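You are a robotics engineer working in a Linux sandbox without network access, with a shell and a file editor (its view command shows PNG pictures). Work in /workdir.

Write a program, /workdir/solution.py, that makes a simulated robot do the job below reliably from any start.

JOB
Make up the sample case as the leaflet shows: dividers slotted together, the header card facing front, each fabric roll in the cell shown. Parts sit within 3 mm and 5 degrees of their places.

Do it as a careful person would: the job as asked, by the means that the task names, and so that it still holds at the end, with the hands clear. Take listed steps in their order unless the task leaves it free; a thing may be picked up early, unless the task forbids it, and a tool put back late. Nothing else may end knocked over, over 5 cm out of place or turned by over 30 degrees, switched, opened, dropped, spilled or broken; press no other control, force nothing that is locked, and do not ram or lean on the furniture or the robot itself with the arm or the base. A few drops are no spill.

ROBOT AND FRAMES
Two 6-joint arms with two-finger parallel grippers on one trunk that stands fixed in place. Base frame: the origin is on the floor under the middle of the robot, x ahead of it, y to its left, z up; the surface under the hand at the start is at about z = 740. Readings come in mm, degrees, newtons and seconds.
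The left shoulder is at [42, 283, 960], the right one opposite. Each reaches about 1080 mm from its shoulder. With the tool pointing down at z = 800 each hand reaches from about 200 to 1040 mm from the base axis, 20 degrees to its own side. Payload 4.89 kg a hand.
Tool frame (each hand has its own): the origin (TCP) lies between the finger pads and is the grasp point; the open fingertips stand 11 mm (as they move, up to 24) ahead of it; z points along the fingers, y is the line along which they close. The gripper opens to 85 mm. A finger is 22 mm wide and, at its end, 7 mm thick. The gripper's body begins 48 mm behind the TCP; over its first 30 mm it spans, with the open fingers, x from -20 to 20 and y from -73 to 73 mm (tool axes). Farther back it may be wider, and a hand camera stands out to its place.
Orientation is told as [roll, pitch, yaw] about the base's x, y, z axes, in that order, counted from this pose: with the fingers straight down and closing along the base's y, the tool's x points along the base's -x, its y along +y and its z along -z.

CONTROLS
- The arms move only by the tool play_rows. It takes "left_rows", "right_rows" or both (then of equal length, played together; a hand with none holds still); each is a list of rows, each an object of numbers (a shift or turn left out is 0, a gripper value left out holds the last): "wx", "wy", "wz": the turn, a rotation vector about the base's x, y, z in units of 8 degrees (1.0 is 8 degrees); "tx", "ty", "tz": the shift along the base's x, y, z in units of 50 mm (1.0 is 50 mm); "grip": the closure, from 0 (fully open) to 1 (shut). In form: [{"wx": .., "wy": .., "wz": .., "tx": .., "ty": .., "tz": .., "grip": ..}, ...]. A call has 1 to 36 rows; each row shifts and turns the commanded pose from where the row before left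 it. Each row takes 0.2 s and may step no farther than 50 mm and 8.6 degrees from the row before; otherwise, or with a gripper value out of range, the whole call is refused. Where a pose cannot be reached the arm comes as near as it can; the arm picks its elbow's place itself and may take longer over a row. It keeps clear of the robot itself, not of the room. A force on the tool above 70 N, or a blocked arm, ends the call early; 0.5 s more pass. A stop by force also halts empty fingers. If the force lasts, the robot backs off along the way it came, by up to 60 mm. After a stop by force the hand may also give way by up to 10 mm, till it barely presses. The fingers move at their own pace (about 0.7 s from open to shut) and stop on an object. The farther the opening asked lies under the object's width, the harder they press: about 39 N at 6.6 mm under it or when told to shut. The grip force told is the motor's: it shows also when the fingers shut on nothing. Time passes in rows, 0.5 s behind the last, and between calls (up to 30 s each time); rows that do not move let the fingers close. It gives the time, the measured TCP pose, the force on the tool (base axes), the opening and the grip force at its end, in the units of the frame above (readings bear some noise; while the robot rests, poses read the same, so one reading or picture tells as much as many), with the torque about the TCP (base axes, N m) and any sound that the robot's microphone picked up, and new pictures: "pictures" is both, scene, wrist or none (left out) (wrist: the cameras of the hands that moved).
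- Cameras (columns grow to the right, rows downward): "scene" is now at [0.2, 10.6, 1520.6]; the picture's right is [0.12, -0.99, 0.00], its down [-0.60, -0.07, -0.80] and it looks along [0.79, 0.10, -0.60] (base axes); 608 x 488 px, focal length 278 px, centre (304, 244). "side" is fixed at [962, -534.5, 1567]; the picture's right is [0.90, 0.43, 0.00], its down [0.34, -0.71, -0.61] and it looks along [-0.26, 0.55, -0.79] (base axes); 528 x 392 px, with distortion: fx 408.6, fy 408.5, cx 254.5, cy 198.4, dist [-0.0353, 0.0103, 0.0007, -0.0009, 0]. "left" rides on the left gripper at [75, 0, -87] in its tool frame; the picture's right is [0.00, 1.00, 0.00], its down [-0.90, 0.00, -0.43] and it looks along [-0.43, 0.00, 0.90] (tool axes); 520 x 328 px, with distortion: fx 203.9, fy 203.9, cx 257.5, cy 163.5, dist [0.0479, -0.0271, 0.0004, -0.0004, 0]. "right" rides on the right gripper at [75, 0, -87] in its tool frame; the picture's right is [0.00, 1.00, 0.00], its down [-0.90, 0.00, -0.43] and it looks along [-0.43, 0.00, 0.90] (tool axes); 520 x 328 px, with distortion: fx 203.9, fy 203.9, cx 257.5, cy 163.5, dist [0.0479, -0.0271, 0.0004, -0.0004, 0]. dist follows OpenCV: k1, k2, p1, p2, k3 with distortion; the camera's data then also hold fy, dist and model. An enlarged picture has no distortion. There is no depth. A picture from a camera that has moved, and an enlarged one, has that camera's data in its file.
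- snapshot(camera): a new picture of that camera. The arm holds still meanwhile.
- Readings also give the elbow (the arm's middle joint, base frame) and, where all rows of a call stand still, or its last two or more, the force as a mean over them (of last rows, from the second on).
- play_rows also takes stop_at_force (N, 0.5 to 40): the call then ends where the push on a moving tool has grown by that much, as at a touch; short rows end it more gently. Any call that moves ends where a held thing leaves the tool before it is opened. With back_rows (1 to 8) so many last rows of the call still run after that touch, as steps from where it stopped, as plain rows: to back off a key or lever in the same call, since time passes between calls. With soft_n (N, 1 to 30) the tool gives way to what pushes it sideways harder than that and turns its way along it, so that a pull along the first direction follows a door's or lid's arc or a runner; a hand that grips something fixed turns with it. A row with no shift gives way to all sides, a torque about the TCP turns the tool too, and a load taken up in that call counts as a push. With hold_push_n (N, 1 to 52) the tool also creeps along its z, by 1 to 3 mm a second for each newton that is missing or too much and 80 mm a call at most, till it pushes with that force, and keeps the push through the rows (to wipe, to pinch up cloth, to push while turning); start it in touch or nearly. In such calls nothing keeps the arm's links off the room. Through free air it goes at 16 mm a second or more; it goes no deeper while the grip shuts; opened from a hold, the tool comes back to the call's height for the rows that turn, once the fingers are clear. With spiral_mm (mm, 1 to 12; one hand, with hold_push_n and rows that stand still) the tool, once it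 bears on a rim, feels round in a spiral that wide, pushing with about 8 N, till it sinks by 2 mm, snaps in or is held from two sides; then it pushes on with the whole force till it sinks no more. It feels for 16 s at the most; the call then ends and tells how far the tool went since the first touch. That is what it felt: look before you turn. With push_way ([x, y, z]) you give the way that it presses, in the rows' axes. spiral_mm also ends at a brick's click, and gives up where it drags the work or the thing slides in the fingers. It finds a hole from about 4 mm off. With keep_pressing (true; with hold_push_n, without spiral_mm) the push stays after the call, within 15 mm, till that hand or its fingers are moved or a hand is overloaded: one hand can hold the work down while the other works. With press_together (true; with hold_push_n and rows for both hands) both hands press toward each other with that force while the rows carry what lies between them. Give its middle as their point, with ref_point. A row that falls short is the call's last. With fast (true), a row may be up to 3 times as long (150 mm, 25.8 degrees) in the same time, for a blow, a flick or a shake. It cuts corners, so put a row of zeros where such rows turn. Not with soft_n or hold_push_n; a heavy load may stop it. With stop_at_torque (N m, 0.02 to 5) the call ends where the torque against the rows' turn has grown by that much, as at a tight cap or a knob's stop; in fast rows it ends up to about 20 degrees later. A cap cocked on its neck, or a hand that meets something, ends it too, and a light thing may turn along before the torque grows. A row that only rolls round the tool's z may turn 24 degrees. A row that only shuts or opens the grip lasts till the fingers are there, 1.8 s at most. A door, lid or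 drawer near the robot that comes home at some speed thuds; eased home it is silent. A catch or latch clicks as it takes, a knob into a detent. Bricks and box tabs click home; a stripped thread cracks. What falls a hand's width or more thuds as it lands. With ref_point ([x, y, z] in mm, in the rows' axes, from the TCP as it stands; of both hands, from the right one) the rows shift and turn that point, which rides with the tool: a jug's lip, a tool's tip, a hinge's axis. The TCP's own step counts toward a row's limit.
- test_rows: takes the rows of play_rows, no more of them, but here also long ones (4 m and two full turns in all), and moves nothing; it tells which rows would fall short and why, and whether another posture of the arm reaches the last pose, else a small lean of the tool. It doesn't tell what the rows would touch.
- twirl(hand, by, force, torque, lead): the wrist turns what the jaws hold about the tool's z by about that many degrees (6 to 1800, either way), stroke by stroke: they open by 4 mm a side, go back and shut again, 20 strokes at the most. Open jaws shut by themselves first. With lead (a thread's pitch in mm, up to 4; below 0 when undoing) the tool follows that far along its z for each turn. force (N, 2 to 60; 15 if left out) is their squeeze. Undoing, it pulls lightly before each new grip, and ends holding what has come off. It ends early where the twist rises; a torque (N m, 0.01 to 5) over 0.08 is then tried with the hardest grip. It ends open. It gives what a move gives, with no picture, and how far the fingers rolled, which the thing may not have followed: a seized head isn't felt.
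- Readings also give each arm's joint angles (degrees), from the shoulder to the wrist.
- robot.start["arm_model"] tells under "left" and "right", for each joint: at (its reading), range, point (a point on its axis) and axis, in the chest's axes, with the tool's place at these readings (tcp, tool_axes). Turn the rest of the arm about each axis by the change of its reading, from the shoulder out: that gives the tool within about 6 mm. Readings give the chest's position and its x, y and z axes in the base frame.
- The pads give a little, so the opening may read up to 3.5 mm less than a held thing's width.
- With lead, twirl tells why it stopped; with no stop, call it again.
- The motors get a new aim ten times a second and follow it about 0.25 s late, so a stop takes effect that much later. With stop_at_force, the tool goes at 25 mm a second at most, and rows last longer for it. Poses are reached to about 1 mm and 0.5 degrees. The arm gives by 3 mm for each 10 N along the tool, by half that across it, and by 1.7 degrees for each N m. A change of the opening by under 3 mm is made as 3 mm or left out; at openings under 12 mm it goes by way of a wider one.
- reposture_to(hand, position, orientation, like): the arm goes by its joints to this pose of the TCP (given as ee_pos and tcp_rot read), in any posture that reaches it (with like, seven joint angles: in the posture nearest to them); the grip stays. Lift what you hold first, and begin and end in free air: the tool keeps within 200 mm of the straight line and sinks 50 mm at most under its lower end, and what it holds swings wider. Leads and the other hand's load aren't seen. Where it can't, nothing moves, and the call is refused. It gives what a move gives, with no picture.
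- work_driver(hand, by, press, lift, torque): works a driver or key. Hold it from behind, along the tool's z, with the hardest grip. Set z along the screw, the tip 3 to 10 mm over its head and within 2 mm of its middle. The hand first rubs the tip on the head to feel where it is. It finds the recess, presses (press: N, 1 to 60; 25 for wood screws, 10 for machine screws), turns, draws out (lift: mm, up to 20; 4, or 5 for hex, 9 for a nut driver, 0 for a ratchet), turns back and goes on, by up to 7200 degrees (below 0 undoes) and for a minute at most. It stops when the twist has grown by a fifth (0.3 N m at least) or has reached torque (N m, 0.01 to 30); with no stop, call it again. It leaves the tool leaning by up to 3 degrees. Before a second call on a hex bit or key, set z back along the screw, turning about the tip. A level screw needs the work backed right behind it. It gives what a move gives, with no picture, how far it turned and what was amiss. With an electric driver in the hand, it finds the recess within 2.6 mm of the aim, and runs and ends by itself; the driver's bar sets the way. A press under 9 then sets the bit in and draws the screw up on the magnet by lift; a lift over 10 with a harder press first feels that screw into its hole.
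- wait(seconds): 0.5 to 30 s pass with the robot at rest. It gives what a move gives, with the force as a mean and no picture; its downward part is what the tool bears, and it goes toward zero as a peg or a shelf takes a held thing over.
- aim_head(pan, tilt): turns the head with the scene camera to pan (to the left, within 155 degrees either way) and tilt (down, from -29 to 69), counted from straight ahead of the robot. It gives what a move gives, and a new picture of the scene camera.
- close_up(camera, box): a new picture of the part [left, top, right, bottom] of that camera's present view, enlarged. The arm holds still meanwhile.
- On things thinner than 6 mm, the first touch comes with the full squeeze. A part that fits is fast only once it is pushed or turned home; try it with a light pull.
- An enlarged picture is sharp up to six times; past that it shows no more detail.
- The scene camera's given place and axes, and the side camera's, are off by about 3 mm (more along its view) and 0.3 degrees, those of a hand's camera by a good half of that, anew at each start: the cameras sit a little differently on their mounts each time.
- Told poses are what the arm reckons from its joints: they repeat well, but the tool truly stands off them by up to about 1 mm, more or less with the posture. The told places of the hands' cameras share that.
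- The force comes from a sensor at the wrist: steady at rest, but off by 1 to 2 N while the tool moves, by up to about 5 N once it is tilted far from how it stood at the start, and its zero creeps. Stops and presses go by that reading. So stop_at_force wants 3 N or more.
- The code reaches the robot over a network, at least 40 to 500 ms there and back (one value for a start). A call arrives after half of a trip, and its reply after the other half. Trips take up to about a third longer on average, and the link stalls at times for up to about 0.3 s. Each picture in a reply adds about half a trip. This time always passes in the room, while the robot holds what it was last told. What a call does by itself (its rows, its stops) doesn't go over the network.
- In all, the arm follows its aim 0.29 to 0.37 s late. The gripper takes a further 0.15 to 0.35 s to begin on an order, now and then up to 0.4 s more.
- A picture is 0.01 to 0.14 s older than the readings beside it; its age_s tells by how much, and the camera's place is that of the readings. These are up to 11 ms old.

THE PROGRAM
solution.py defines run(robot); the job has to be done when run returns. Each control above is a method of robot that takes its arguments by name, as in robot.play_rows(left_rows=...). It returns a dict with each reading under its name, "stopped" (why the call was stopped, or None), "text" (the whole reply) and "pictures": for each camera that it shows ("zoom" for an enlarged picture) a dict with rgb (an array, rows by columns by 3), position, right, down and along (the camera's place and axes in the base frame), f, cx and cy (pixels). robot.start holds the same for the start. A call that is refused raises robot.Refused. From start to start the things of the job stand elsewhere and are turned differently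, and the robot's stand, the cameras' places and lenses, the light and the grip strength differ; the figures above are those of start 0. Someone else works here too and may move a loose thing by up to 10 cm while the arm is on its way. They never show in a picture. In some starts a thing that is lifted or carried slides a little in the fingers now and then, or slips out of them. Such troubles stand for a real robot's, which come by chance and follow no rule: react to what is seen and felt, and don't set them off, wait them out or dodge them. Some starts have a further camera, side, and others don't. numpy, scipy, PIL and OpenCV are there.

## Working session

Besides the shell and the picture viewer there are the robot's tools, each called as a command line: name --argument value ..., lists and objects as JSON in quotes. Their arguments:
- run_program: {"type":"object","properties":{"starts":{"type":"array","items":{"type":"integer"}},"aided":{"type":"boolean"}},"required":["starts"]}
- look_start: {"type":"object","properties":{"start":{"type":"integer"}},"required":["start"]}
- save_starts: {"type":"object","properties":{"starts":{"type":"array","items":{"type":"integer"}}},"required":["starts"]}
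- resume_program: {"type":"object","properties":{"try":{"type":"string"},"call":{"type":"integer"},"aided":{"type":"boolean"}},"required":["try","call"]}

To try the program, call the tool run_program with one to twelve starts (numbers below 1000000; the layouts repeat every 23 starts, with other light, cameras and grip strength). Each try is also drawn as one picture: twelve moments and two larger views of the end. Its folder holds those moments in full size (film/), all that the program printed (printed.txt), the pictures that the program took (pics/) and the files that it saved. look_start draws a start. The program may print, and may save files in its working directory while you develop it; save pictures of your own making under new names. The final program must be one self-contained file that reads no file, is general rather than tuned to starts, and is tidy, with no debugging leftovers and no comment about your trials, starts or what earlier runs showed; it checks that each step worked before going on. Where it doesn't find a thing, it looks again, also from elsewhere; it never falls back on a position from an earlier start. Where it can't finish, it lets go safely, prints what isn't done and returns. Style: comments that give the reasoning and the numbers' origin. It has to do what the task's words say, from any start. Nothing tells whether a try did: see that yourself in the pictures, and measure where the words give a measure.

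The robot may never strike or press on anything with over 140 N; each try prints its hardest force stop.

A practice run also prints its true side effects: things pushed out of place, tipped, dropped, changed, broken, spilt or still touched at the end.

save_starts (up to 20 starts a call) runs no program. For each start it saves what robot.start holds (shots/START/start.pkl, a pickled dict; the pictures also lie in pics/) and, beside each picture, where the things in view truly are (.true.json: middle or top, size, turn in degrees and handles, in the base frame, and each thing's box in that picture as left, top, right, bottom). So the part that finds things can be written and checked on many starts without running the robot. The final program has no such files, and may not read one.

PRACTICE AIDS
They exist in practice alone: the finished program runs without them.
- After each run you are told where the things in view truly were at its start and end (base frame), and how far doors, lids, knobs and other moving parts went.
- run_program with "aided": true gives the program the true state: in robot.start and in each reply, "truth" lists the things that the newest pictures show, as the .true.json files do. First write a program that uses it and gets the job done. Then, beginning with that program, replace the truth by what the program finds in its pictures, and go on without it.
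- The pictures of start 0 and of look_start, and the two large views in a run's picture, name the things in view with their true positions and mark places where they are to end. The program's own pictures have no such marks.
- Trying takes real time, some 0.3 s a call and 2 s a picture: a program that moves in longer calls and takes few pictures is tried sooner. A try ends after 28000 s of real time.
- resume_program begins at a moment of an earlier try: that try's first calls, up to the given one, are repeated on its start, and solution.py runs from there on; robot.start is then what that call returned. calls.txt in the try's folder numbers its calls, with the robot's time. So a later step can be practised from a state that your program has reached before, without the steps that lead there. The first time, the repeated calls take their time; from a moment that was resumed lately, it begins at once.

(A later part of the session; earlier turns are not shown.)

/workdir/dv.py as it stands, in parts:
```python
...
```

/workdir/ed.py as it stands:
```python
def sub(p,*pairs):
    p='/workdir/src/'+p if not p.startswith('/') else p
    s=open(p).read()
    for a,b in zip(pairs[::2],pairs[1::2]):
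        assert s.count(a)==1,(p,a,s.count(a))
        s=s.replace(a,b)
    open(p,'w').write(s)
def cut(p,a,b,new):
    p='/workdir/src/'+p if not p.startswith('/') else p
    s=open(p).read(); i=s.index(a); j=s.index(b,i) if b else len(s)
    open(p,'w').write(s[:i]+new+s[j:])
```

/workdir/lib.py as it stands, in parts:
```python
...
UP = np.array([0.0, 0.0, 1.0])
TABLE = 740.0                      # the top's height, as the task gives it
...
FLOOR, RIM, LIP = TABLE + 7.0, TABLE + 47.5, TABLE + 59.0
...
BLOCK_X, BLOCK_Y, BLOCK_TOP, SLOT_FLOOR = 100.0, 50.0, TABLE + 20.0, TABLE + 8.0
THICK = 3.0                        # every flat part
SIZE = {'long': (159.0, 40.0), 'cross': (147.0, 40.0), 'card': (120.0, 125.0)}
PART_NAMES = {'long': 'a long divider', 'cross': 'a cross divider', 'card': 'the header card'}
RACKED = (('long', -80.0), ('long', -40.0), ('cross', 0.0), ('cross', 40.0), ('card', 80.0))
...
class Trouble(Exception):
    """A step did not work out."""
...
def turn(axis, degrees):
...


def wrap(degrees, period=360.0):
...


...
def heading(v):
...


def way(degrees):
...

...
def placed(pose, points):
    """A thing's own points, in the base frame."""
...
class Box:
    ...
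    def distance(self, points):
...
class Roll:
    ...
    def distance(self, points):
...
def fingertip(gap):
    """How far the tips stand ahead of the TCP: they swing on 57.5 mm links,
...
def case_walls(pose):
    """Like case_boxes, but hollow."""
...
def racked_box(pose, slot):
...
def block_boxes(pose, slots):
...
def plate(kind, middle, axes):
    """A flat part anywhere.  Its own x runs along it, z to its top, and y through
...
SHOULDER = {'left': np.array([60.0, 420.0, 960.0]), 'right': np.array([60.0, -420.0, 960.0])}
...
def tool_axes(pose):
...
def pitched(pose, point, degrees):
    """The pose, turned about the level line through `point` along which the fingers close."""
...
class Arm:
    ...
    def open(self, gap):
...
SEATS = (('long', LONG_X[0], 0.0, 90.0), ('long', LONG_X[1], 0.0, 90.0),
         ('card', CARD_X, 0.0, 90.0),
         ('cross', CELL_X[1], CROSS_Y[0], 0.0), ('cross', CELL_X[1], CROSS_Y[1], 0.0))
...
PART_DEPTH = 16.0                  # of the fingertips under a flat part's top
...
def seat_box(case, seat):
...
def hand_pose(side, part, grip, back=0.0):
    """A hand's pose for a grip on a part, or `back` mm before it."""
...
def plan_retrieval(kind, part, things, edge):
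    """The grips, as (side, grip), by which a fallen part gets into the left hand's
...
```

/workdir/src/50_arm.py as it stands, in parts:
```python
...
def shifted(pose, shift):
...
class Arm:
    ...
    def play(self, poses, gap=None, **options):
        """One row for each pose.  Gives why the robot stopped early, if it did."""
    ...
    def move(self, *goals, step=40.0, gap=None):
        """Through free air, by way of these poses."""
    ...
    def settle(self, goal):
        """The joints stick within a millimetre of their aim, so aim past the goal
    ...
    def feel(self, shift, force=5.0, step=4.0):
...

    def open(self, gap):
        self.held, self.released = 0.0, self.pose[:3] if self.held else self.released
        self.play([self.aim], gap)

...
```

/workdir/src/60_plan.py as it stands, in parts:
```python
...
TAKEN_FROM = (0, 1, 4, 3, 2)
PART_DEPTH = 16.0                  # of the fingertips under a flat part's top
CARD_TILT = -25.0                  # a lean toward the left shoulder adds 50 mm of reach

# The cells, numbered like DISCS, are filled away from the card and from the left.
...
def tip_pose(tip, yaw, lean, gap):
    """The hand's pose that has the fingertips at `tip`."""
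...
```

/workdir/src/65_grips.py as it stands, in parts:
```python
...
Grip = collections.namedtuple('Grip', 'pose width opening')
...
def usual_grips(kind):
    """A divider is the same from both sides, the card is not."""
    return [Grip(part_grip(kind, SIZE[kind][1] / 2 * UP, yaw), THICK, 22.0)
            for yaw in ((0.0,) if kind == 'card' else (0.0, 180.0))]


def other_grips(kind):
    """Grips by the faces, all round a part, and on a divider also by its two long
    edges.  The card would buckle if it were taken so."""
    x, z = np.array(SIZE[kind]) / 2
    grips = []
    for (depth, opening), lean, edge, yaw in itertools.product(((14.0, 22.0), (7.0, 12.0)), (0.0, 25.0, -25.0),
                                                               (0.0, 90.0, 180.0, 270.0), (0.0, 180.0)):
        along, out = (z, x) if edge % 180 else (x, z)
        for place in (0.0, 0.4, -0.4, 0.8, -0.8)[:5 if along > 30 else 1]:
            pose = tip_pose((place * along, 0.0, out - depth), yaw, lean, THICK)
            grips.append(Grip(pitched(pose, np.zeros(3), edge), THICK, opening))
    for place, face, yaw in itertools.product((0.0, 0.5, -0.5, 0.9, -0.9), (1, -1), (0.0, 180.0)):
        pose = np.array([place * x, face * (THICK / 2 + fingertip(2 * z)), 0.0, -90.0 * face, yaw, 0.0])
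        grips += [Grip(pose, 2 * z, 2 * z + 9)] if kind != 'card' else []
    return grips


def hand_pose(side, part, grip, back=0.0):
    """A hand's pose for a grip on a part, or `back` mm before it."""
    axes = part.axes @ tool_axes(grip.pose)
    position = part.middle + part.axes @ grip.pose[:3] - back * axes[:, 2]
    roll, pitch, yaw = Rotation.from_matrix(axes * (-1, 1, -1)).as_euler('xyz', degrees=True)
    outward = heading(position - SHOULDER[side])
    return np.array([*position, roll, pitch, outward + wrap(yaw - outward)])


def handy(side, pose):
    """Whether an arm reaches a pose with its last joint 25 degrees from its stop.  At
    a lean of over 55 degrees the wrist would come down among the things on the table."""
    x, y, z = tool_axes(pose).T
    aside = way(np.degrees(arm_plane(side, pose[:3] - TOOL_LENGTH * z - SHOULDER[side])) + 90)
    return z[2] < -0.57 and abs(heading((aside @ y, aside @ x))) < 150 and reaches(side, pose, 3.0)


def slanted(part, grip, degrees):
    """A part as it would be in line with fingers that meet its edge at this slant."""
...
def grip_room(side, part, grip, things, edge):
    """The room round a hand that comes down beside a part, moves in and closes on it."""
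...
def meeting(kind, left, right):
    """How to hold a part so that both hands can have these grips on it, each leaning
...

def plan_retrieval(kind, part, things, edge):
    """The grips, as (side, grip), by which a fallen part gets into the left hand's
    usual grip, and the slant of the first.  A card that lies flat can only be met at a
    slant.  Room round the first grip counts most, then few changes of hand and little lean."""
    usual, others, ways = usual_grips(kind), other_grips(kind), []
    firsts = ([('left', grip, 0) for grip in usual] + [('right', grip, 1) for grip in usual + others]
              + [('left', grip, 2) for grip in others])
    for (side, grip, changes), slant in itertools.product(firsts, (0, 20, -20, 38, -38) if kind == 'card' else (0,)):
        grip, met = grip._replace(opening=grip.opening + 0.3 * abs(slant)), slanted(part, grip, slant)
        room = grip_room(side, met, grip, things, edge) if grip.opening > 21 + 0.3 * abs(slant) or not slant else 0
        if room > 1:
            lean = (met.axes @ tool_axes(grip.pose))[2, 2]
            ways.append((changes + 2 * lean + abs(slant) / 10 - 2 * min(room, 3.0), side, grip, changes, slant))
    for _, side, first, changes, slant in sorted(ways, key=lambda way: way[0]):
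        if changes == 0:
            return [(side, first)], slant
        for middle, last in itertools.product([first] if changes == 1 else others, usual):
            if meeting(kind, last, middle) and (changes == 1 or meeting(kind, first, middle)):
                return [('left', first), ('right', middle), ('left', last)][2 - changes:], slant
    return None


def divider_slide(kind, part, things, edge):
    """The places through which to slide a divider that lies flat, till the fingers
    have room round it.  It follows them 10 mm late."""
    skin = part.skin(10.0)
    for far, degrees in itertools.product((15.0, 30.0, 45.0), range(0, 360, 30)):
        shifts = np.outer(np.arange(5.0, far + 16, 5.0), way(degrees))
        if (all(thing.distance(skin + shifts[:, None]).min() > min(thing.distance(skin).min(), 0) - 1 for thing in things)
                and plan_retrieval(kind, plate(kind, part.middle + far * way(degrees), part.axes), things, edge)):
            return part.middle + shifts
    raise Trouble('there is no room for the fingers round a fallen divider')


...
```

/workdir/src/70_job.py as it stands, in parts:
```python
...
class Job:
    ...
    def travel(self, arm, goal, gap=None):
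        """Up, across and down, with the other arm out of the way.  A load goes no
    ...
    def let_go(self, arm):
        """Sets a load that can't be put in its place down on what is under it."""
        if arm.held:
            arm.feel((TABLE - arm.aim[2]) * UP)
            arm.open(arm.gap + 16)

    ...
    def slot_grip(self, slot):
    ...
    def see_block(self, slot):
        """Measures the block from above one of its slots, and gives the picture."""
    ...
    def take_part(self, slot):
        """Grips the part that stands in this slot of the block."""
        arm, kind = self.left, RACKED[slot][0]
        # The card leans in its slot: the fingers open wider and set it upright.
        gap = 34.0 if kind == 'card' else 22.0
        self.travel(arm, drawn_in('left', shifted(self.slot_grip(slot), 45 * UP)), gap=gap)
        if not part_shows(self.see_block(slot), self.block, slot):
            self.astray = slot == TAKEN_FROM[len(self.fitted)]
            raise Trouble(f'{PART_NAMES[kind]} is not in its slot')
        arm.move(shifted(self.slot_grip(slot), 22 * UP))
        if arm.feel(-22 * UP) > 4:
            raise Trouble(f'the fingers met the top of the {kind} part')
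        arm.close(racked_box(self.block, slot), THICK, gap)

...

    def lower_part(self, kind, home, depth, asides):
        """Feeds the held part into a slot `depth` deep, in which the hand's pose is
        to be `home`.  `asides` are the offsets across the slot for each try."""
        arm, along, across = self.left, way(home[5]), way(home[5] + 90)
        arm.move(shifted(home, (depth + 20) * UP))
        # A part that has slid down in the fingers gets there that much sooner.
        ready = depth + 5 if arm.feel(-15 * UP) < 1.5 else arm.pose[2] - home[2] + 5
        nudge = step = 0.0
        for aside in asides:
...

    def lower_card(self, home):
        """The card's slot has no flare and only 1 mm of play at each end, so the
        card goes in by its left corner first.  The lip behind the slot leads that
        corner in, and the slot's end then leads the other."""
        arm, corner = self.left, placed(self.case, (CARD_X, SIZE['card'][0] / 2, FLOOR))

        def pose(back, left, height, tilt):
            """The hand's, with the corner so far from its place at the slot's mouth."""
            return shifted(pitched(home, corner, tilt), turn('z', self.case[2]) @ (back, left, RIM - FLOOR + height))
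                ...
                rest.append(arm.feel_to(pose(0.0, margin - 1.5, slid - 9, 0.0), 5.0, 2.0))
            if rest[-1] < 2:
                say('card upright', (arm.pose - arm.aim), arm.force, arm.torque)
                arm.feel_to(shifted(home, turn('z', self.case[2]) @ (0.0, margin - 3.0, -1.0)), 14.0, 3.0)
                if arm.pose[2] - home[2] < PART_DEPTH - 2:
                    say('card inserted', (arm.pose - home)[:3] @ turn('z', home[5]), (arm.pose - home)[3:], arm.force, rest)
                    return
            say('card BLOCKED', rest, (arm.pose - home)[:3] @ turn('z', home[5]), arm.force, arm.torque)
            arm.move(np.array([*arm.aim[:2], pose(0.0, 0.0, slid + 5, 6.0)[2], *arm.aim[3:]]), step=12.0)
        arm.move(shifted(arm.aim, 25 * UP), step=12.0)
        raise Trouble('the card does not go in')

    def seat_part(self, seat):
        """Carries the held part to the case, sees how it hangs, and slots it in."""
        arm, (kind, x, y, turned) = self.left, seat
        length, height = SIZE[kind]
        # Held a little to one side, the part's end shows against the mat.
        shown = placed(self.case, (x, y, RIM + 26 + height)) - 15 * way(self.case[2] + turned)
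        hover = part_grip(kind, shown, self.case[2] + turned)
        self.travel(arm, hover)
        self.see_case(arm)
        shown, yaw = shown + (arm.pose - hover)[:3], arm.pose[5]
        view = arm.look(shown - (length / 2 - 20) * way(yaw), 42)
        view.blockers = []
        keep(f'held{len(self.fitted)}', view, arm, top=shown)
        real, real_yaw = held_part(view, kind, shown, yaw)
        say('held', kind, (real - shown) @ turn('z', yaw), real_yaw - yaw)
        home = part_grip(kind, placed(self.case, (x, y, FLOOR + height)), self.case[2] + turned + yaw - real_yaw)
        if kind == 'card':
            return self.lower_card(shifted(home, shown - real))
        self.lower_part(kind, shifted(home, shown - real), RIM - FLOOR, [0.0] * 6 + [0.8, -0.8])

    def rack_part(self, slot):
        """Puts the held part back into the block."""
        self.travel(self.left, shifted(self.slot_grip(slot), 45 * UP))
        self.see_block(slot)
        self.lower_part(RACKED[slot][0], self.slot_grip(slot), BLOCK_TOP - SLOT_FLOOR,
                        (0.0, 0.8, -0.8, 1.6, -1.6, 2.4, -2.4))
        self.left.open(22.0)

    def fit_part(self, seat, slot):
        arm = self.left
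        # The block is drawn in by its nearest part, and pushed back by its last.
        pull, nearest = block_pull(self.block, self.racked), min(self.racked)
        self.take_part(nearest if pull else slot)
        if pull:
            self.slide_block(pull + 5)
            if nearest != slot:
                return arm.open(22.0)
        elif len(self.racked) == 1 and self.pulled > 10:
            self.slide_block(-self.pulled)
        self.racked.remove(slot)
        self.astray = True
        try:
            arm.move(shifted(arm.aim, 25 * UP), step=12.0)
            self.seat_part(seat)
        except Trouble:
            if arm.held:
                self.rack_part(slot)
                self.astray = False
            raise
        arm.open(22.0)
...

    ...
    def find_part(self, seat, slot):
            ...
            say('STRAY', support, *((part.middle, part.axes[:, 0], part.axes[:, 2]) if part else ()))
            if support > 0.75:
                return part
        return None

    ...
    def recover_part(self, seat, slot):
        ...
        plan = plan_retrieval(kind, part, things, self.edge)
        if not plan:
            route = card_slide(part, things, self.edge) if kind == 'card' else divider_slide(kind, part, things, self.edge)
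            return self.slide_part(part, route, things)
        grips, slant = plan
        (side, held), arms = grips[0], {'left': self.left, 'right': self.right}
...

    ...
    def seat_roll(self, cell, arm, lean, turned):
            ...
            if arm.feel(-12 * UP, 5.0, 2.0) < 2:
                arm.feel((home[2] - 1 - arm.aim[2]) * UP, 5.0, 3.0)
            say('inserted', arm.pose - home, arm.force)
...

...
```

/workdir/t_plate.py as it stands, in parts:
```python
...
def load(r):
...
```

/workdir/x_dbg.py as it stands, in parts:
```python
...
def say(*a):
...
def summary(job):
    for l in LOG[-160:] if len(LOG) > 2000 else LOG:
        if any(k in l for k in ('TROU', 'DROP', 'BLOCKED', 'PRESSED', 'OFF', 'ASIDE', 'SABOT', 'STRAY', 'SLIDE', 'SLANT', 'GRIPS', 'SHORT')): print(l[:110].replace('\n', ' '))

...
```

```bash
cd /workdir; cat > t_up.py <<'E'
from dv import *
import lib,sys,time
for r in ('047_start125','047_start127','047_start132','047_start133'):
  d=pickle.load(open(f'runs/{r}/side0.pkl','rb'))
  block,case=d['block'],d['case']
  things=case_walls(case)+block_boxes(block,[2,3])+[seat_box(case,s) for s in SEATS[:2]]
  print(r,block)
  for over,about in itertools.product((0,180),(0,90,180,270)):
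    axes=turn('z',block[2]+90)@turn('z',over)@turn('y',about)
    part=plate('card',placed(block,(80,0,SLOT_FLOOR+(60 if about%180 else 62.5))),axes)
    t=time.time(); p=plan_retrieval('card',part,things,560)
    print('  ',over,about,round(time.time()-t,1),p and ([s for s,g in p[0]],p[1],hand_pose(p[0][0][0],part,p[0][0][1]).round()))
E
python3 t_up.py
```

```text
Still running in the background as job /tmp/bash_jobs.1000/11bfd78e2249 (pid 11043)./workdir/lib.py:1478: UserWarning: Gimbal lock detected. Setting third angle to zero since it is not possible to uniquely determine all angles.
  room = grip_room(side, met, grip, things, edge) if grip.opening > 21 + 0.3 * abs(slant) or not slant else 0
```

```bash
cd /workdir; cat /tmp/bash_jobs.1000/11bfd78e2249/stdout; kill -- -$(cat /tmp/bash_jobs.1000/11bfd78e2249/pid); sed -i 's/^import lib,sys,time/import lib,sys,time,functools; print=functools.partial(print,flush=True)/; s/for r in (.*/for r in ("047_start125",):/' t_up.py; timeout 200 python3 t_up.py
```

```text
047_start125 [806.18 237.3    0.61]
   0 0 2.8 (['left'], 0, array([886., 248., 879.,   0.,  25.,  91.]))
   0 90 74.0 None
   0 180 2.4 (['left', 'right', 'left'], 0, array([886., 238., 883.,   0.,  -0.,  91.]))
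   0 270 69.9 None
   180 0 2.6 (['left'], 0, array([886., 228., 879.,   0.,  25., -89.]))
   180 90 33.9 (['right', 'left'], 20, array([887., 203., 876.,   0., -25.,  91.]))
   180 180 2.6 (['left', 'right', 'left'], 0, array([886., 238., 883.,   0.,  -0., -89.]))/workdir/lib.py:1478: UserWarning: Gimbal lock detected. Setting third angle to zero since it is not possible to uniquely determine all angles.
  room = grip_room(side, met, grip, things, edge) if grip.opening > 21 + 0.3 * abs(slant) or not slant else 0
```

```bash
cd /workdir; cat > /tmp/e.py <<'E'
from ed import *
cut('65_grips.py','def other_grips','def handy','''def other_grips(kind):
    """Grips by the faces, all round a part, and on a divider also by its two long
    edges.  The card would buckle if it were taken so."""
    x, z = np.array(SIZE[kind]) / 2
    grips, leans = [], (0.0, 25.0, -25.0, 45.0, -45.0)[:5 if kind == 'card' else 3]
    for (depth, opening), lean, edge, yaw in itertools.product(((14.0, 22.0), (7.0, 12.0)), leans,
                                                               (0.0, 90.0, 180.0, 270.0), (0.0, 180.0)):
        along, out = (z, x) if edge % 180 else (x, z)
        for place in (0.0, 0.4, -0.4, 0.8, -0.8)[:5 if along > 30 else 1]:
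            pose = tip_pose((place * along, 0.0, out - depth), yaw, lean, THICK)
            grips.append(Grip(pitched(pose, np.zeros(3), edge), THICK, opening))
    for place, face, yaw in itertools.product((0.0, 0.5, -0.5, 0.9, -0.9), (1, -1), (0.0, 180.0)):
        pose = np.array([place * x, face * (THICK / 2 + fingertip(2 * z)), 0.0, -90.0 * face, yaw, 0.0])
        grips += [Grip(pose, 2 * z, 2 * z + 9)] if kind != 'card' else []
    return grips


def hand_pose(side, part, grip, back=0.0):
    """A hand's pose for a grip on a part, or `back` mm before it."""
    axes = part.axes @ tool_axes(grip.pose)
    position = part.middle + part.axes @ grip.pose[:3] - back * axes[:, 2]
    x, y, z = (axes * (-1, 1, -1)).T
    outward = heading(position - SHOULDER[side])
    return np.array([*position, heading((z[2], y[2])), heading((np.hypot(*x[:2]), -x[2])),
                     outward + wrap(heading(x) - outward)])


''')
cut('65_grips.py','def plan_retrieval','def divider_slide','''def plan_retrieval(kind, part, things, edge):
    """The grips, as (side, grip), by which a fallen part gets into the left hand's
    usual grip, and the slant of the first.  A card that lies flat can only be met at a
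    slant.  Room round the first grip counts most, then few changes of hand and little lean."""
    usual, others, ways = usual_grips(kind), other_grips(kind), []
    firsts = ([('left', grip, 0) for grip in usual] + [('right', grip, 1) for grip in usual + others]
              + [('left', grip, 2) for grip in others])
    for (side, grip, changes), slant in itertools.product(firsts, (0, 20, -20, 38, -38) if kind == 'card' else (0,)):
        if slant and grip.opening < PART_GAP:      # a shallow grip would slip off
            continue
        grip, met = grip._replace(opening=grip.opening + 0.3 * abs(slant)), slanted(part, grip, slant)
        room = grip_room(side, met, grip, things, edge)
        if room > 1:
            lean = (met.axes @ tool_axes(grip.pose))[2, 2]
            ways.append((changes + 2 * lean + abs(slant) / 10 - 2 * min(room, 3.0), side, grip, changes, slant))
    passes = [(middle, last) for middle, last in itertools.product(others, usual) if meeting(kind, last, middle)]
    for _, side, first, changes, slant in sorted(ways, key=lambda way: way[0]):
        if changes == 0:
            return [(side, first)], slant
        for middle, last in passes if changes == 2 else itertools.product([first], usual):
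            if meeting(kind, first if changes == 2 else last, middle):
                return [('left', first), ('right', middle), ('left', last)][2 - changes:], slant
    return None


''')
sub('65_grips.py','yaw), THICK, 22.0)','yaw), THICK, PART_GAP)','((14.0, 22.0), (7.0, 12.0))','((14.0, PART_GAP), (7.0, 12.0))')
sub('60_plan.py',"PART_DEPTH = 16.0                  # of the fingertips under a flat part's top\n","PART_DEPTH = 16.0                  # of the fingertips under a flat part's top\nPART_GAP = 22.0                    # the fingers then still fit between two long dividers\n")
sub('70_job.py',"34.0 if kind == 'card' else 22.0","34.0 if kind == 'card' else PART_GAP","self.left.open(22.0)","self.left.open(PART_GAP)","return arm.open(22.0)","return arm.open(PART_GAP)","        arm.open(22.0)\n","        arm.open(PART_GAP)\n",
'''        if not plan:
''','''        if not plan:
            if abs(part.axes[2, 1]) < 0.6:         # it does not lie flat, so it can't be slid
                raise Trouble('there is no room for the fingers round a fallen part')
''')
E
PYTHONPATH=. python3 /tmp/e.py; ./build.sh x_dbg.py x_resume.py; timeout 300 python3 t_up.py; grep -n "survey" runs/047_start133/log.txt | head -4
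```

```text
047_start125 [806.18 237.3    0.61]
   0 0 5.7 (['left'], 0, array([886., 248., 879.,   0.,  25.,  91.]))
   0 90 5.4 (['left', 'right', 'left'], 0, array([886., 228., 876.,   0., -25.,  91.]))
   0 180 5.3 (['left', 'right', 'left'], 0, array([886., 238., 883.,   0.,  -0.,  91.]))
   0 270 5.7 (['left', 'right', 'left'], 0, array([886., 228., 876.,   0., -25.,  91.]))
   180 0 5.1 (['left'], 0, array([886., 228., 879.,   0.,  25., -89.]))
   180 90 5.3 (['left', 'right', 'left'], 0, array([886., 248., 876.,   0., -25., -89.]))
   180 180 5.2 (['left', 'right', 'left'], 0, array([886., 238., 883.,   0.,  -0., -89.]))
   180 270 5.4 (['left', 'right', 'left'], 0, array([886., 248., 876.,   0., -25., -89.]))
1:CALL 1 survey
35:CALL 76 survey
```

resume_program --try "047_start132" --call 64 --aided true

```text
start 132: the program ran to its end; ended at 469 s after 145 calls; force stops 0; side effects: none; picture: runs/049_start132/film.png
truly, at the start (base frame, mm): sample case middle [824.0, -31.0, 769.0], turned -83.0 degrees; long divider middle [782.0, 164.0, 768.0], turned -77.0 degrees; cross divider middle [860.0, 182.0, 768.0], turned -77.0 degrees; long divider middle [821.0, 173.0, 768.0], turned -77.0 degrees; cross divider middle [899.0, 191.0, 768.0], turned -77.0 degrees; header card middle [935.0, 199.0, 810.0], turned -77.0 degrees; fabric roll middle [857.0, -265.0, 775.0], turned -99.0 degrees; fabric roll middle [930.0, -386.0, 775.0], turned -93.0 degrees; fabric roll middle [687.0, -123.0, 775.0], turned -84.0 degrees; fabric roll middle [968.0, -166.0, 775.0], turned -73.0 degrees; fabric roll middle [713.0, -261.0, 775.0], turned -85.0 degrees; fabric roll middle [953.0, -248.0, 775.0], turned 101.0 degrees; fabric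 roll middle [764.0, -192.0, 775.0], turned -62.0 degrees; fabric roll middle [866.0, -331.0, 775.0], turned -92.0 degrees; fabric roll middle [897.0, -183.0, 775.0], turned -79.0 degrees; slotted block middle [860.0, 182.0, 750.0], turned -77.0 degrees
truly, at the end (base frame, mm): sample case middle [824.0, -31.0, 769.0], turned -83.0 degrees; long divider middle [843.0, -28.0, 767.0], turned -83.0 degrees; cross divider middle [861.0, 182.0, 768.0], turned -77.0 degrees; long divider middle [796.0, -35.0, 767.0], turned -82.0 degrees; cross divider middle [900.0, 191.0, 768.0], turned -77.0 degrees; header card middle [901.0, -20.0, 809.0], turned -83.0 degrees; fabric roll middle [857.0, -265.0, 775.0], turned -99.0 degrees; fabric roll middle [930.0, -386.0, 775.0], turned -93.0 degrees; fabric roll middle [687.0, -123.0, 775.0], turned -84.0 degrees; fabric roll middle [968.0, -166.0, 775.0], turned -73.0 degrees; fabric roll middle [713.0, -261.0, 775.0], turned -85.0 degrees; fabric roll middle [953.0, -248.0, 775.0], turned 101.0 degrees; fabric roll middle [764.0, -192.0, 775.0], turned -62.0 degrees; fabric roll middle [866.0, -331.0, 775.0], turned -92.0 degrees; fabric roll middle [897.0, -183.0, 775.0], turned -79.0 degrees
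resumed 047_start132 64
RECOVERED
STRAY 0.94 [980.15 123.94 755.86] [-0.05  0.98  0.19] [-1.   -0.06  0.03]
GRIPS [993.47 186.34 778.19 -41.16  -2.88  27.96] -38 [('left', 3.0, 33.4), ('right', 3.0, 22.0), ('left', 3.0
STRAY 0.83 [934.15 194.05 817.49] [-0.22  0.97  0.  ] [-0.09 -0.02  1.  ]
GRIPS [925.66 202.58 885.78  -5.87  24.82 100.47] 0 [('left', 3.0, 22.0)]
card BLOCKED [ 1.07 -0.23  7.42] [1.99 0.16 4.9 ] [ 0.05 -0.02 -0.02] -49.63
card BLOCKED [1.97 1.   7.92] [-0.67  0.67  4.  ] [-0.02 -0.13  0.04] 54.43
card BLOCKED [ 1.16 -1.17  7.62] [-0.53 -0.08  5.  ] [ 0.05 -0.11  0.  ] 36.78
card BLOCKED [-0.59  1.49  7.72] [-0.88  0.61  3.9 ] [-0.02 -0.08  0.05] 50.17
card BLOCKED [-1.63 -1.25  7.82] [-0.58 -0.28  3.9 ] [ 0.02 -0.06  0.02] 33.89
card BLOCKED [-1.92  2.41  7.72] [-0.45  0.72  3.8 ] [-0.09 -0.02  0.05] 21.3
card BLOCKED [-3.62 -2.33  7.72] [-0.81  0.49  3.8 ] [ 0.05 -0.15 -0.01] 68.97
TROUBLE the card part does not go in
STRAY 0.88 [934.43 195.29 810.46] [-0.22  0.97 -0.  ] [-0.09 -0.02  1.  ]
```

resume_program --try "047_start127" --call 78 --aided true

```text
start 127: the program ran to its end; ended at 832 s after 330 calls; force stops 0; side effects: none; picture: runs/050_start127/film.png
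truly, at the start (base frame, mm): sample case middle [855.0, -25.0, 769.0], turned -95.0 degrees; long divider middle [793.0, 187.0, 768.0], turned -103.0 degrees; cross divider middle [871.0, 170.0, 768.0], turned -103.0 degrees; long divider middle [832.0, 178.0, 768.0], turned -103.0 degrees; cross divider middle [910.0, 161.0, 768.0], turned -103.0 degrees; header card middle [946.0, 153.0, 810.0], turned -103.0 degrees; fabric roll middle [867.0, -258.0, 775.0], turned 93.0 degrees; fabric roll middle [1004.0, -248.0, 775.0], turned -118.0 degrees; fabric roll middle [777.0, -179.0, 775.0], turned -110.0 degrees; fabric roll middle [931.0, -165.0, 775.0], turned -91.0 degrees; fabric roll middle [721.0, -308.0, 775.0], turned -72.0 degrees; fabric roll middle [936.0, -265.0, 775.0], turned -79.0 degrees; fabric roll middle [702.0, -213.0, 775.0], turned 128.0 degrees; fabric roll middle [964.0, -355.0, 775.0], turned -57.0 degrees; fabric roll middle [850.0, -158.0, 775.0], turned -95.0 degrees; slotted block middle [871.0, 170.0, 750.0], turned -103.0 degrees
truly, at the end (base frame, mm): sample case middle [816.0, -34.0, 769.0], turned -83.0 degrees; long divider middle [835.0, -31.0, 767.0], turned -83.0 degrees; cross divider middle [829.0, 189.0, 768.0], turned -106.0 degrees; long divider middle [788.0, -37.0, 767.0], turned -83.0 degrees; cross divider middle [868.0, 179.0, 768.0], turned -106.0 degrees; header card middle [838.0, 183.0, 790.0], turned -104.0 degrees; fabric roll middle [867.0, -258.0, 775.0], turned 93.0 degrees; fabric roll middle [1004.0, -248.0, 775.0], turned -118.0 degrees; fabric roll middle [777.0, -179.0, 775.0], turned -110.0 degrees; fabric roll middle [931.0, -165.0, 775.0], turned -91.0 degrees; fabric roll middle [721.0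, -308.0, 775.0], turned -72.0 degrees; fabric roll middle [936.0, -265.0, 775.0], turned -79.0 degrees; fabric roll middle [702.0, -213.0, 775.0], turned 128.0 degrees; fabric roll middle [964.0, -355.0, 775.0], turned -57.0 degrees; fabric roll middle [850.0, -158.0, 775.0], turned -95.0 degrees
0.11  0.14 -0.04] -20.98
card BLOCKED [-0.54 -1.81  6.42] [0.1  0.02 3.7 ] [ 0.18  0.05 -0.02] -15.95
card BLOCKED [1.06 2.5  6.32] [0.85 0.32 2.6 ] [-0.13  0.11  0.02] -86.32
card BLOCKED [ 2.63 -2.57  6.32] [0.48 0.53 4.5 ] [0.11 0.1  0.04] -36.44
TROUBLE the card part does not go in
STRAY 0.99 [853.75 178.32 790.57] [0.24 0.97 0.  ] [-0.97  0.24  0.  ]
GRIPS [792.56 202.43 801.59 -51.7    0.    51.11] -38 [('left', 3.0, 33.4)]
card BLOCKED [-0.08  0.73  6.12] [-0.09 -0.85  3.7 ] [ 0.09 -0.04 -0.06] 13.35
card BLOCKED [-1.41  0.69  6.02] [-0.59  1.08  4.7 ] [ 0.   -0.12  0.05] 43.13
card BLOCKED [-1.98 -0.7   5.92] [-0.82 -0.01  4.3 ] [ 0.06 -0.06 -0.01] 38.89
card BLOCKED [-3.87  1.39  5.92] [-0.15  0.17  4.9 ] [-0.01 -0.08  0.04] 19.37
card BLOCKED [-4.71 -1.72  5.92] [-1.05  0.45  3.5 ] [-0.03 -0.07  0.05] 60.03
card BLOCKED [-7.    1.5   5.82] [-0.06  0.61  4.6 ] [ 0.05 -0.1   0.06] 23.63
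card BLOCKED [-7.92 -2.46  5.72] [-1.06 -0.28  3.8 ] [ 0.09 -0.07 -0.05] 55.49
TROUBLE the card part does not go in
STRAY 0.99 [848.92 163.16 790.75] [0.3  0.95 0.  ] [-0.95  0.3   0.  ]
GRIPS [789.34 191.02 801.73 -51.73  -0.    47.55] -38 [('left', 3.0, 33.4)]
card BLOCKED [-0.12  0.11  8.32] [-0.29  0.64  3.6 ] [-0.06 -0.04  0.04] 21.45
card BLOCKED [-0.59  0.29  8.22] [-0.83  0.7   4.9 ] [ 0.02 -0.16  0.06] 55.49
card BLOCKED [-1.82 -0.48  8.42] [-0.73 -0.    4.  ] [ 0.02 -0.04  0.  ] 33.12
card BLOCKED [-2.43  0.9   7.92] [ 0.74 -0.41  5.4 ] [ 0.08 -0.21 -0.03] 19.82
card BLOCKED [-3.39 -1.56  8.32] [0.29 0.08 4.2 ] [0.05 0.   0.  ] -10.14
card BLOCKED [-3.29  2.42  8.52] [-0.65  0.44  4.7 ] [-0.01 -0.13  0.02] 45.78
card BLOCKED [-2.79 -2.53  8.22] [-0.28  0.23  4.3 ] [0.07 0.   0.03] 8.47
TROUBLE the card part does not go in
STRAY 0.78 [904.66 154.99 816.04] [0.28 0.96 0.  ] [ 0.01 -0.    1.  ]
GRIPS [887.    92.11 881.68   0.64 -45.07  73.41] 0 [('right', 3.0, 22.0), ('left', 3.0, 22.0)]
card BLOCKED [-0.29 -0.21  6.12] [-0.48 -0.14  4.8 ] [ 0.05 -0.11 -0.03] 36.14
card BLOCKED [-0.85  0.98  6.12] [-0.8  0.6  4.1] [ 0.   -0.16  0.02] 63.8
card BLOCKED [-2.39 -0.51  6.02] [-0.26 -0.18  4.1 ] [ 0.05  0.01 -0.02] 5.02
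card BLOCKED [-3.95  1.64  6.22] [-0.36  0.52  4.4 ] [-0.04 -0.09  0.04] 32.15
card BLOCKED [-4.19 -1.14  6.42] [0.86 0.25 4.  ] [0.04 0.03 0.  ] -37.03
card BLOCKED [-3.93  2.27  6.02] [-0.33  0.42  3.1 ] [-0.08 -0.15  0.01] 62.23
card BLOCKED [-3.91 -2.1   6.32] [ 0.72 -0.31  4.1 ] [-0.01  0.02 -0.01] -27.91
TROUBLE the card part does not go in
```

resume_program --try "047_start125" --call 86 --aided true

```text
start 125: the program ran to its end; ended at 518 s after 121 calls; force stops 0; side effects: none; picture: runs/051_start125/film.png
truly, at the start (base frame, mm): sample case middle [821.0, 20.0, 769.0], turned -91.0 degrees; long divider middle [726.0, 236.0, 768.0], turned -89.0 degrees; cross divider middle [806.0, 237.0, 768.0], turned -89.0 degrees; long divider middle [766.0, 237.0, 768.0], turned -89.0 degrees; cross divider middle [846.0, 238.0, 768.0], turned -89.0 degrees; header card middle [884.0, 238.0, 810.0], turned -89.0 degrees; fabric roll middle [857.0, -221.0, 775.0], turned -87.0 degrees; fabric roll middle [932.0, -278.0, 775.0], turned -90.0 degrees; fabric roll middle [667.0, -62.0, 775.0], turned -14.0 degrees; fabric roll middle [985.0, -107.0, 775.0], turned 49.0 degrees; fabric roll middle [693.0, -209.0, 775.0], turned -116.0 degrees; fabric roll middle [1014.0, -178.0, 775.0], turned -121.0 degrees; fabric roll middle [734.0, -114.0, 775.0], turned 111.0 degrees; fabric roll middle [841.0, -332.0, 775.0], turned -108.0 degrees; fabric roll middle [818.0, -139.0, 775.0], turned -66.0 degrees; slotted block middle [806.0, 237.0, 750.0], turned -89.0 degrees
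truly, at the end (base frame, mm): sample case middle [822.0, 21.0, 769.0], turned -90.0 degrees; long divider middle [841.0, 21.0, 767.0], turned -90.0 degrees; cross divider middle [806.0, 241.0, 768.0], turned -89.0 degrees; long divider middle [794.0, 21.0, 767.0], turned -90.0 degrees; cross divider middle [846.0, 238.0, 768.0], turned -89.0 degrees; header card middle [899.0, 22.0, 809.0], turned -90.0 degrees; fabric roll middle [857.0, -221.0, 775.0], turned -87.0 degrees; fabric roll middle [932.0, -278.0, 775.0], turned -90.0 degrees; fabric roll middle [667.0, -62.0, 775.0], turned -14.0 degrees; fabric roll middle [985.0, -107.0, 775.0], turned 49.0 degrees; fabric roll middle [693.0, -209.0, 775.0], turned -116.0 degrees; fabric roll middle [1014.0, -178.0, 775.0], turned -121.0 degrees; fabric roll middle [734.0, -114.0, 775.0], turned 111.0 degrees; fabric roll middle [841.0, -332.0, 775.0], turned -108.0 degrees; fabric roll middle [818.0, -139.0, 775.0], turned -66.0 degrees
resumed 047_start125 86
RECOVERED
STRAY 1.0 [825.65  43.65 789.25] [-0.02 -1.   -0.  ] [ 1.   -0.02  0.  ]
SLIDE [-104.  104.   -0.] 16.0 [825.65  43.65 825.48   0.     0.   -26.18]
STRAY 0.98 [746.33 123.11 784.42] [-0.32 -0.91  0.28] [ 0.95 -0.3   0.09]
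GRIPS [677.06  77.05 804.92  53.85  -5.04 -17.68] 20 [('right', 3.0, 28.0), ('left', 3.0, 22.0)]
STRAY 0.91 [885.16 237.33 810.68] [ 0.01 -1.    0.  ] [ 0. -0. -1.]
GRIPS [885.04 237.36 883.54  -0.1    0.02  90.81] 0 [('left', 3.0, 22.0), ('right', 3.0, 22.0), ('left', 3.0, 
STRAY 0.86 [885.38 235.64 810.54] [-0.02  1.    0.  ] [-0. -0.  1.]
PRESSED card [0.41 2.51] 1.15 [-0.2 -1.9  3.1] 0.0
```

```bash
cd /workdir; cat > /tmp/e.py <<'E'
from ed import *
cut('70_job.py','    def lower_part','    def lower_card','''    def lower_divider(self, kind, home):
        """Feeds the held divider into its grooves, in which the hand's pose is to be `home`."""
        arm, along, across, depth = self.left, way(home[5]), way(home[5] + 90), RIM - FLOOR
        arm.move(shifted(home, (depth + 20) * UP))
        # One that has slid down in the fingers gets there that much sooner.
        ready = depth + 5 if arm.feel(-15 * UP) < 1.5 else arm.pose[2] - home[2] + 5
        nudge = step = 0.0
        for aside in [0.0] * 6 + [0.8, -0.8]:
            arm.lift_to(home[2] + ready)
            arm.settle(shifted(home, nudge * along + aside * across + ready * UP))
            nudge, force, torque = (arm.pose - home)[:3] @ along, arm.force, arm.torque
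            say('low hover', (arm.pose - home)[:3] @ turn('z', home[5]), (arm.pose - home)[3:])
            if arm.feel(-14 * UP, 12.0, 2.0) < 2:  # a groove's flare takes a firm push
                if arm.feel_down_to(home[2] - 1, 14.0, 3.0) < PART_DEPTH - 1:
                    say(kind, 'inserted', (arm.pose - home)[:3] @ turn('z', home[5]), arm.force)
                    return
                # One that jams this far in has turned in the fingers: the block sets it level again.
                if arm.pose[2] - home[2] < depth - 14:
                    say(kind, 'BLOCKED deep', (arm.pose - home)[:3] @ turn('z', home[5]))
                    break
            # The torque tells which end is caught.  The steps away from it are
            # smaller than the play in the grooves, and are halved on turning back.
            if arm.force[2] - force[2] < 4:
                arm.play([shifted(arm.aim, -1.8 * UP)])
            force, torque = arm.force - force, arm.torque - torque
            caught = 1000 * torque @ np.cross(along, UP) - (SIZE[kind][1] + 8) * force @ along
            say(kind, 'BLOCKED', (arm.pose - home)[:3] @ turn('z', home[5]), force @ turn('z', home[5]), torque @ turn('z', home[5]), caught / max(force[2], 0.1))
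            step = -np.sign(caught) * (1.2 if step * caught <= 0 else max(abs(step) / 2, 0.5))
            nudge += step
        arm.lift_to(home[2] + depth + 20)
        raise Trouble(f'{PART_NAMES[kind]} does not go in')

''')
cut('70_job.py','    def rack_part','    def fit_part','''    def rack_part(self, slot):
        """Puts the held part back into the block.  It may hang askew in the fingers, so it
        is first pressed level on the block's top; in the slot it then sinks 12 mm deeper."""
        arm = self.left
        self.travel(arm, shifted(self.slot_grip(slot), 45 * UP))
        self.see_block(slot)
        home, across = self.slot_grip(slot), way(self.block[2])
        arm.move(shifted(home, 45 * UP - 7 * across))
        top = arm.feel(-45 * UP, 10.0)
        for aside in (0.0, 1.0, -1.0, 2.0, -2.0, 3.0, -3.0):
            arm.lift_to(home[2] + top + 5)
            arm.settle(shifted(home, aside * across + (top + 5) * UP))
            above = arm.feel_down_to(home[2] + top - 13, 6.0, 2.0)
            say('RACK', top, aside, above, arm.force)
            if above < 5:
                return arm.open(PART_GAP)
        raise Trouble(f'{PART_NAMES[RACKED[slot][0]]} does not go back into the block')

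''')
sub('70_job.py',"self.lower_part(kind, shifted(home, shown - real), RIM - FLOOR, [0.0] * 6 + [0.8, -0.8])","self.lower_divider(kind, shifted(home, shown - real))",
"arm.move(np.array([*arm.aim[:2], pose(0.0, 0.0, slid + 5, 6.0)[2], *arm.aim[3:]]), step=12.0)","arm.lift_to(pose(0.0, 0.0, slid + 5, 6.0)[2])",
"arm.feel((TABLE - arm.aim[2]) * UP)","arm.feel_down_to(TABLE)",
"arm.feel((home[2] - 1 - arm.aim[2]) * UP, 5.0, 3.0)","arm.feel_down_to(home[2] - 1, 5.0, 3.0)")
sub('50_arm.py','''    def open(self, gap):''','''    def feel_down_to(self, height, force=5.0, step=4.0):
        return self.feel((height - self.aim[2]) * UP, force, step)

    def lift_to(self, height):
        self.move(shifted(self.aim, (height - self.aim[2]) * UP), step=12.0)

    def open(self, gap):''')
E
PYTHONPATH=. python3 /tmp/e.py; sed -i "s/'SHORT'))/'SHORT', 'RACK'))/" x_dbg.py; ./build.sh x_dbg.py x_resume.py
```

```text
(no output)
```

resume_program --try "047_start127" --call 78 --aided true

```text
start 127: the program ran to its end; ended at 302 s after 67 calls; force stops 0; side effects: none; picture: runs/052_start127/film.png
truly, at the start (base frame, mm): sample case middle [855.0, -25.0, 769.0], turned -95.0 degrees; long divider middle [793.0, 187.0, 768.0], turned -103.0 degrees; cross divider middle [871.0, 170.0, 768.0], turned -103.0 degrees; long divider middle [832.0, 178.0, 768.0], turned -103.0 degrees; cross divider middle [910.0, 161.0, 768.0], turned -103.0 degrees; header card middle [946.0, 153.0, 810.0], turned -103.0 degrees; fabric roll middle [867.0, -258.0, 775.0], turned 93.0 degrees; fabric roll middle [1004.0, -248.0, 775.0], turned -118.0 degrees; fabric roll middle [777.0, -179.0, 775.0], turned -110.0 degrees; fabric roll middle [931.0,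 -165.0, 775.0], turned -91.0 degrees; fabric roll middle [721.0, -308.0, 775.0], turned -72.0 degrees; fabric roll middle [936.0, -265.0, 775.0], turned -79.0 degrees; fabric roll middle [702.0, -213.0, 775.0], turned 128.0 degrees; fabric roll middle [964.0, -355.0, 775.0], turned -57.0 degrees; fabric roll middle [850.0, -158.0, 775.0], turned -95.0 degrees; slotted block middle [871.0, 170.0, 750.0], turned -103.0 degrees
truly, at the end (base frame, mm): sample case middle [817.0, -33.0, 769.0], turned -83.0 degrees; long divider middle [835.0, -31.0, 767.0], turned -83.0 degrees; cross divider middle [835.0, 180.0, 768.0], turned -104.0 degrees; long divider middle [789.0, -36.0, 767.0], turned -83.0 degrees; cross divider middle [874.0, 172.0, 768.0], turned -104.0 degrees; header card middle [893.0, -23.0, 809.0], turned -83.0 degrees; fabric roll middle [867.0, -258.0, 775.0], turned 93.0 degrees; fabric roll middle [1004.0, -248.0, 775.0], turned -118.0 degrees; fabric roll middle [777.0, -179.0, 775.0], turned -110.0 degrees; fabric roll middle [931.0, -165.0, 775.0], turned -91.0 degrees; fabric roll middle [721.0, -308.0, 775.0], turned -72.0 degrees; fabric roll middle [936.0, -265.0, 775.0], turned -79.0 degrees; fabric roll middle [702.0, -213.0, 775.0], turned 128.0 degrees; fabric roll middle [964.0, -355.0, 775.0], turned -57.0 degrees; fabric roll middle [850.0, -158.0, 775.0], turned -95.0 degrees
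resumed 047_start127 78
RECOVERED
STRAY 0.99 [845.91 135.96 790.81] [0.26 0.97 0.  ] [-0.97  0.26  0.01]
GRIPS [785.14 161.11 801.86 -51.63  -0.1   50.11] -38 [('left', 3.0, 33.4)]
RACK 16.4 0.0 0.72 [-0.4 -0.9  2.5]
STRAY 0.77 [911.68 157.55 810.6 ] [0.26 0.97 0.  ] [-0. -0.  1.]
```

resume_program --try "047_start132" --call 64 --aided true

```text
start 132: the program ran to its end; ended at 402 s after 95 calls; force stops 0; side effects: none; picture: runs/053_start132/film.png
truly, at the start (base frame, mm): sample case middle [824.0, -31.0, 769.0], turned -83.0 degrees; long divider middle [782.0, 164.0, 768.0], turned -77.0 degrees; cross divider middle [860.0, 182.0, 768.0], turned -77.0 degrees; long divider middle [821.0, 173.0, 768.0], turned -77.0 degrees; cross divider middle [899.0, 191.0, 768.0], turned -77.0 degrees; header card middle [935.0, 199.0, 810.0], turned -77.0 degrees; fabric roll middle [857.0, -265.0, 775.0], turned -99.0 degrees; fabric roll middle [930.0, -386.0, 775.0], turned -93.0 degrees; fabric roll middle [687.0, -123.0, 775.0], turned -84.0 degrees; fabric roll middle [968.0, -166.0, 775.0], turned -73.0 degrees; fabric roll middle [713.0, -261.0, 775.0], turned -85.0 degrees; fabric roll middle [953.0, -248.0, 775.0], turned 101.0 degrees; fabric roll middle [764.0, -192.0, 775.0], turned -62.0 degrees; fabric roll middle [866.0, -331.0, 775.0], turned -92.0 degrees; fabric roll middle [897.0, -183.0, 775.0], turned -79.0 degrees; slotted block middle [860.0, 182.0, 750.0], turned -77.0 degrees
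truly, at the end (base frame, mm): sample case middle [824.0, -31.0, 769.0], turned -83.0 degrees; long divider middle [843.0, -28.0, 767.0], turned -83.0 degrees; cross divider middle [861.0, 182.0, 768.0], turned -77.0 degrees; long divider middle [796.0, -35.0, 767.0], turned -82.0 degrees; cross divider middle [900.0, 191.0, 768.0], turned -77.0 degrees; header card middle [900.0, -20.0, 809.0], turned -82.0 degrees; fabric roll middle [857.0, -265.0, 775.0], turned -99.0 degrees; fabric roll middle [930.0, -386.0, 775.0], turned -93.0 degrees; fabric roll middle [687.0, -123.0, 775.0], turned -84.0 degrees; fabric roll middle [968.0, -166.0, 775.0], turned -73.0 degrees; fabric roll middle [713.0, -261.0, 775.0], turned -85.0 degrees; fabric roll middle [953.0, -248.0, 775.0], turned 101.0 degrees; fabric roll middle [764.0, -192.0, 775.0], turned -62.0 degrees; fabric roll middle [866.0, -331.0, 775.0], turned -92.0 degrees; fabric roll middle [897.0, -183.0, 775.0], turned -79.0 degrees
resumed 047_start132 64
RECOVERED
STRAY 0.95 [980.15 123.94 755.93] [-0.05  0.98  0.19] [-1.   -0.06  0.03]
GRIPS [1018.39  187.85  777.38   41.15    2.84 -152.01] 38 [('left', 3.0, 33.4), ('right', 3.0, 22.0), ('left'
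RACK 11.22 0.0 0.9 [ 0.3 -0.4  4.1]
STRAY 0.87 [937.19 193.7  810.43] [-0.23  0.97  0.  ] [-0.04 -0.01  1.  ]
GRIPS [931.9  203.03 878.94  -2.81  24.96 101.84] 0 [('left', 3.0, 22.0)]
RACK 12.92 0.0 1.5 [0.3 0.7 4.6]
STRAY 0.83 [940.3  201.04 810.5 ] [-0.23  0.97 -0.  ] [0.03 0.01 1.  ]
```

```bash
cd /workdir; cat > /tmp/e.py <<'E'
from ed import *
sub('70_job.py','''            if support > 0.75:
                return part''','''            # In its slot, it is half hidden by the block and its neighbours.
            if part and support > (0.6 if racked_box(self.block, slot).distance(part.middle) < 8 else 0.75):
                return part''')
E
PYTHONPATH=. python3 /tmp/e.py; rm -rf src_v3; cp -r src src_v3; ./build.sh x_dbg.py x_check.py
```

```text
(no output)
```

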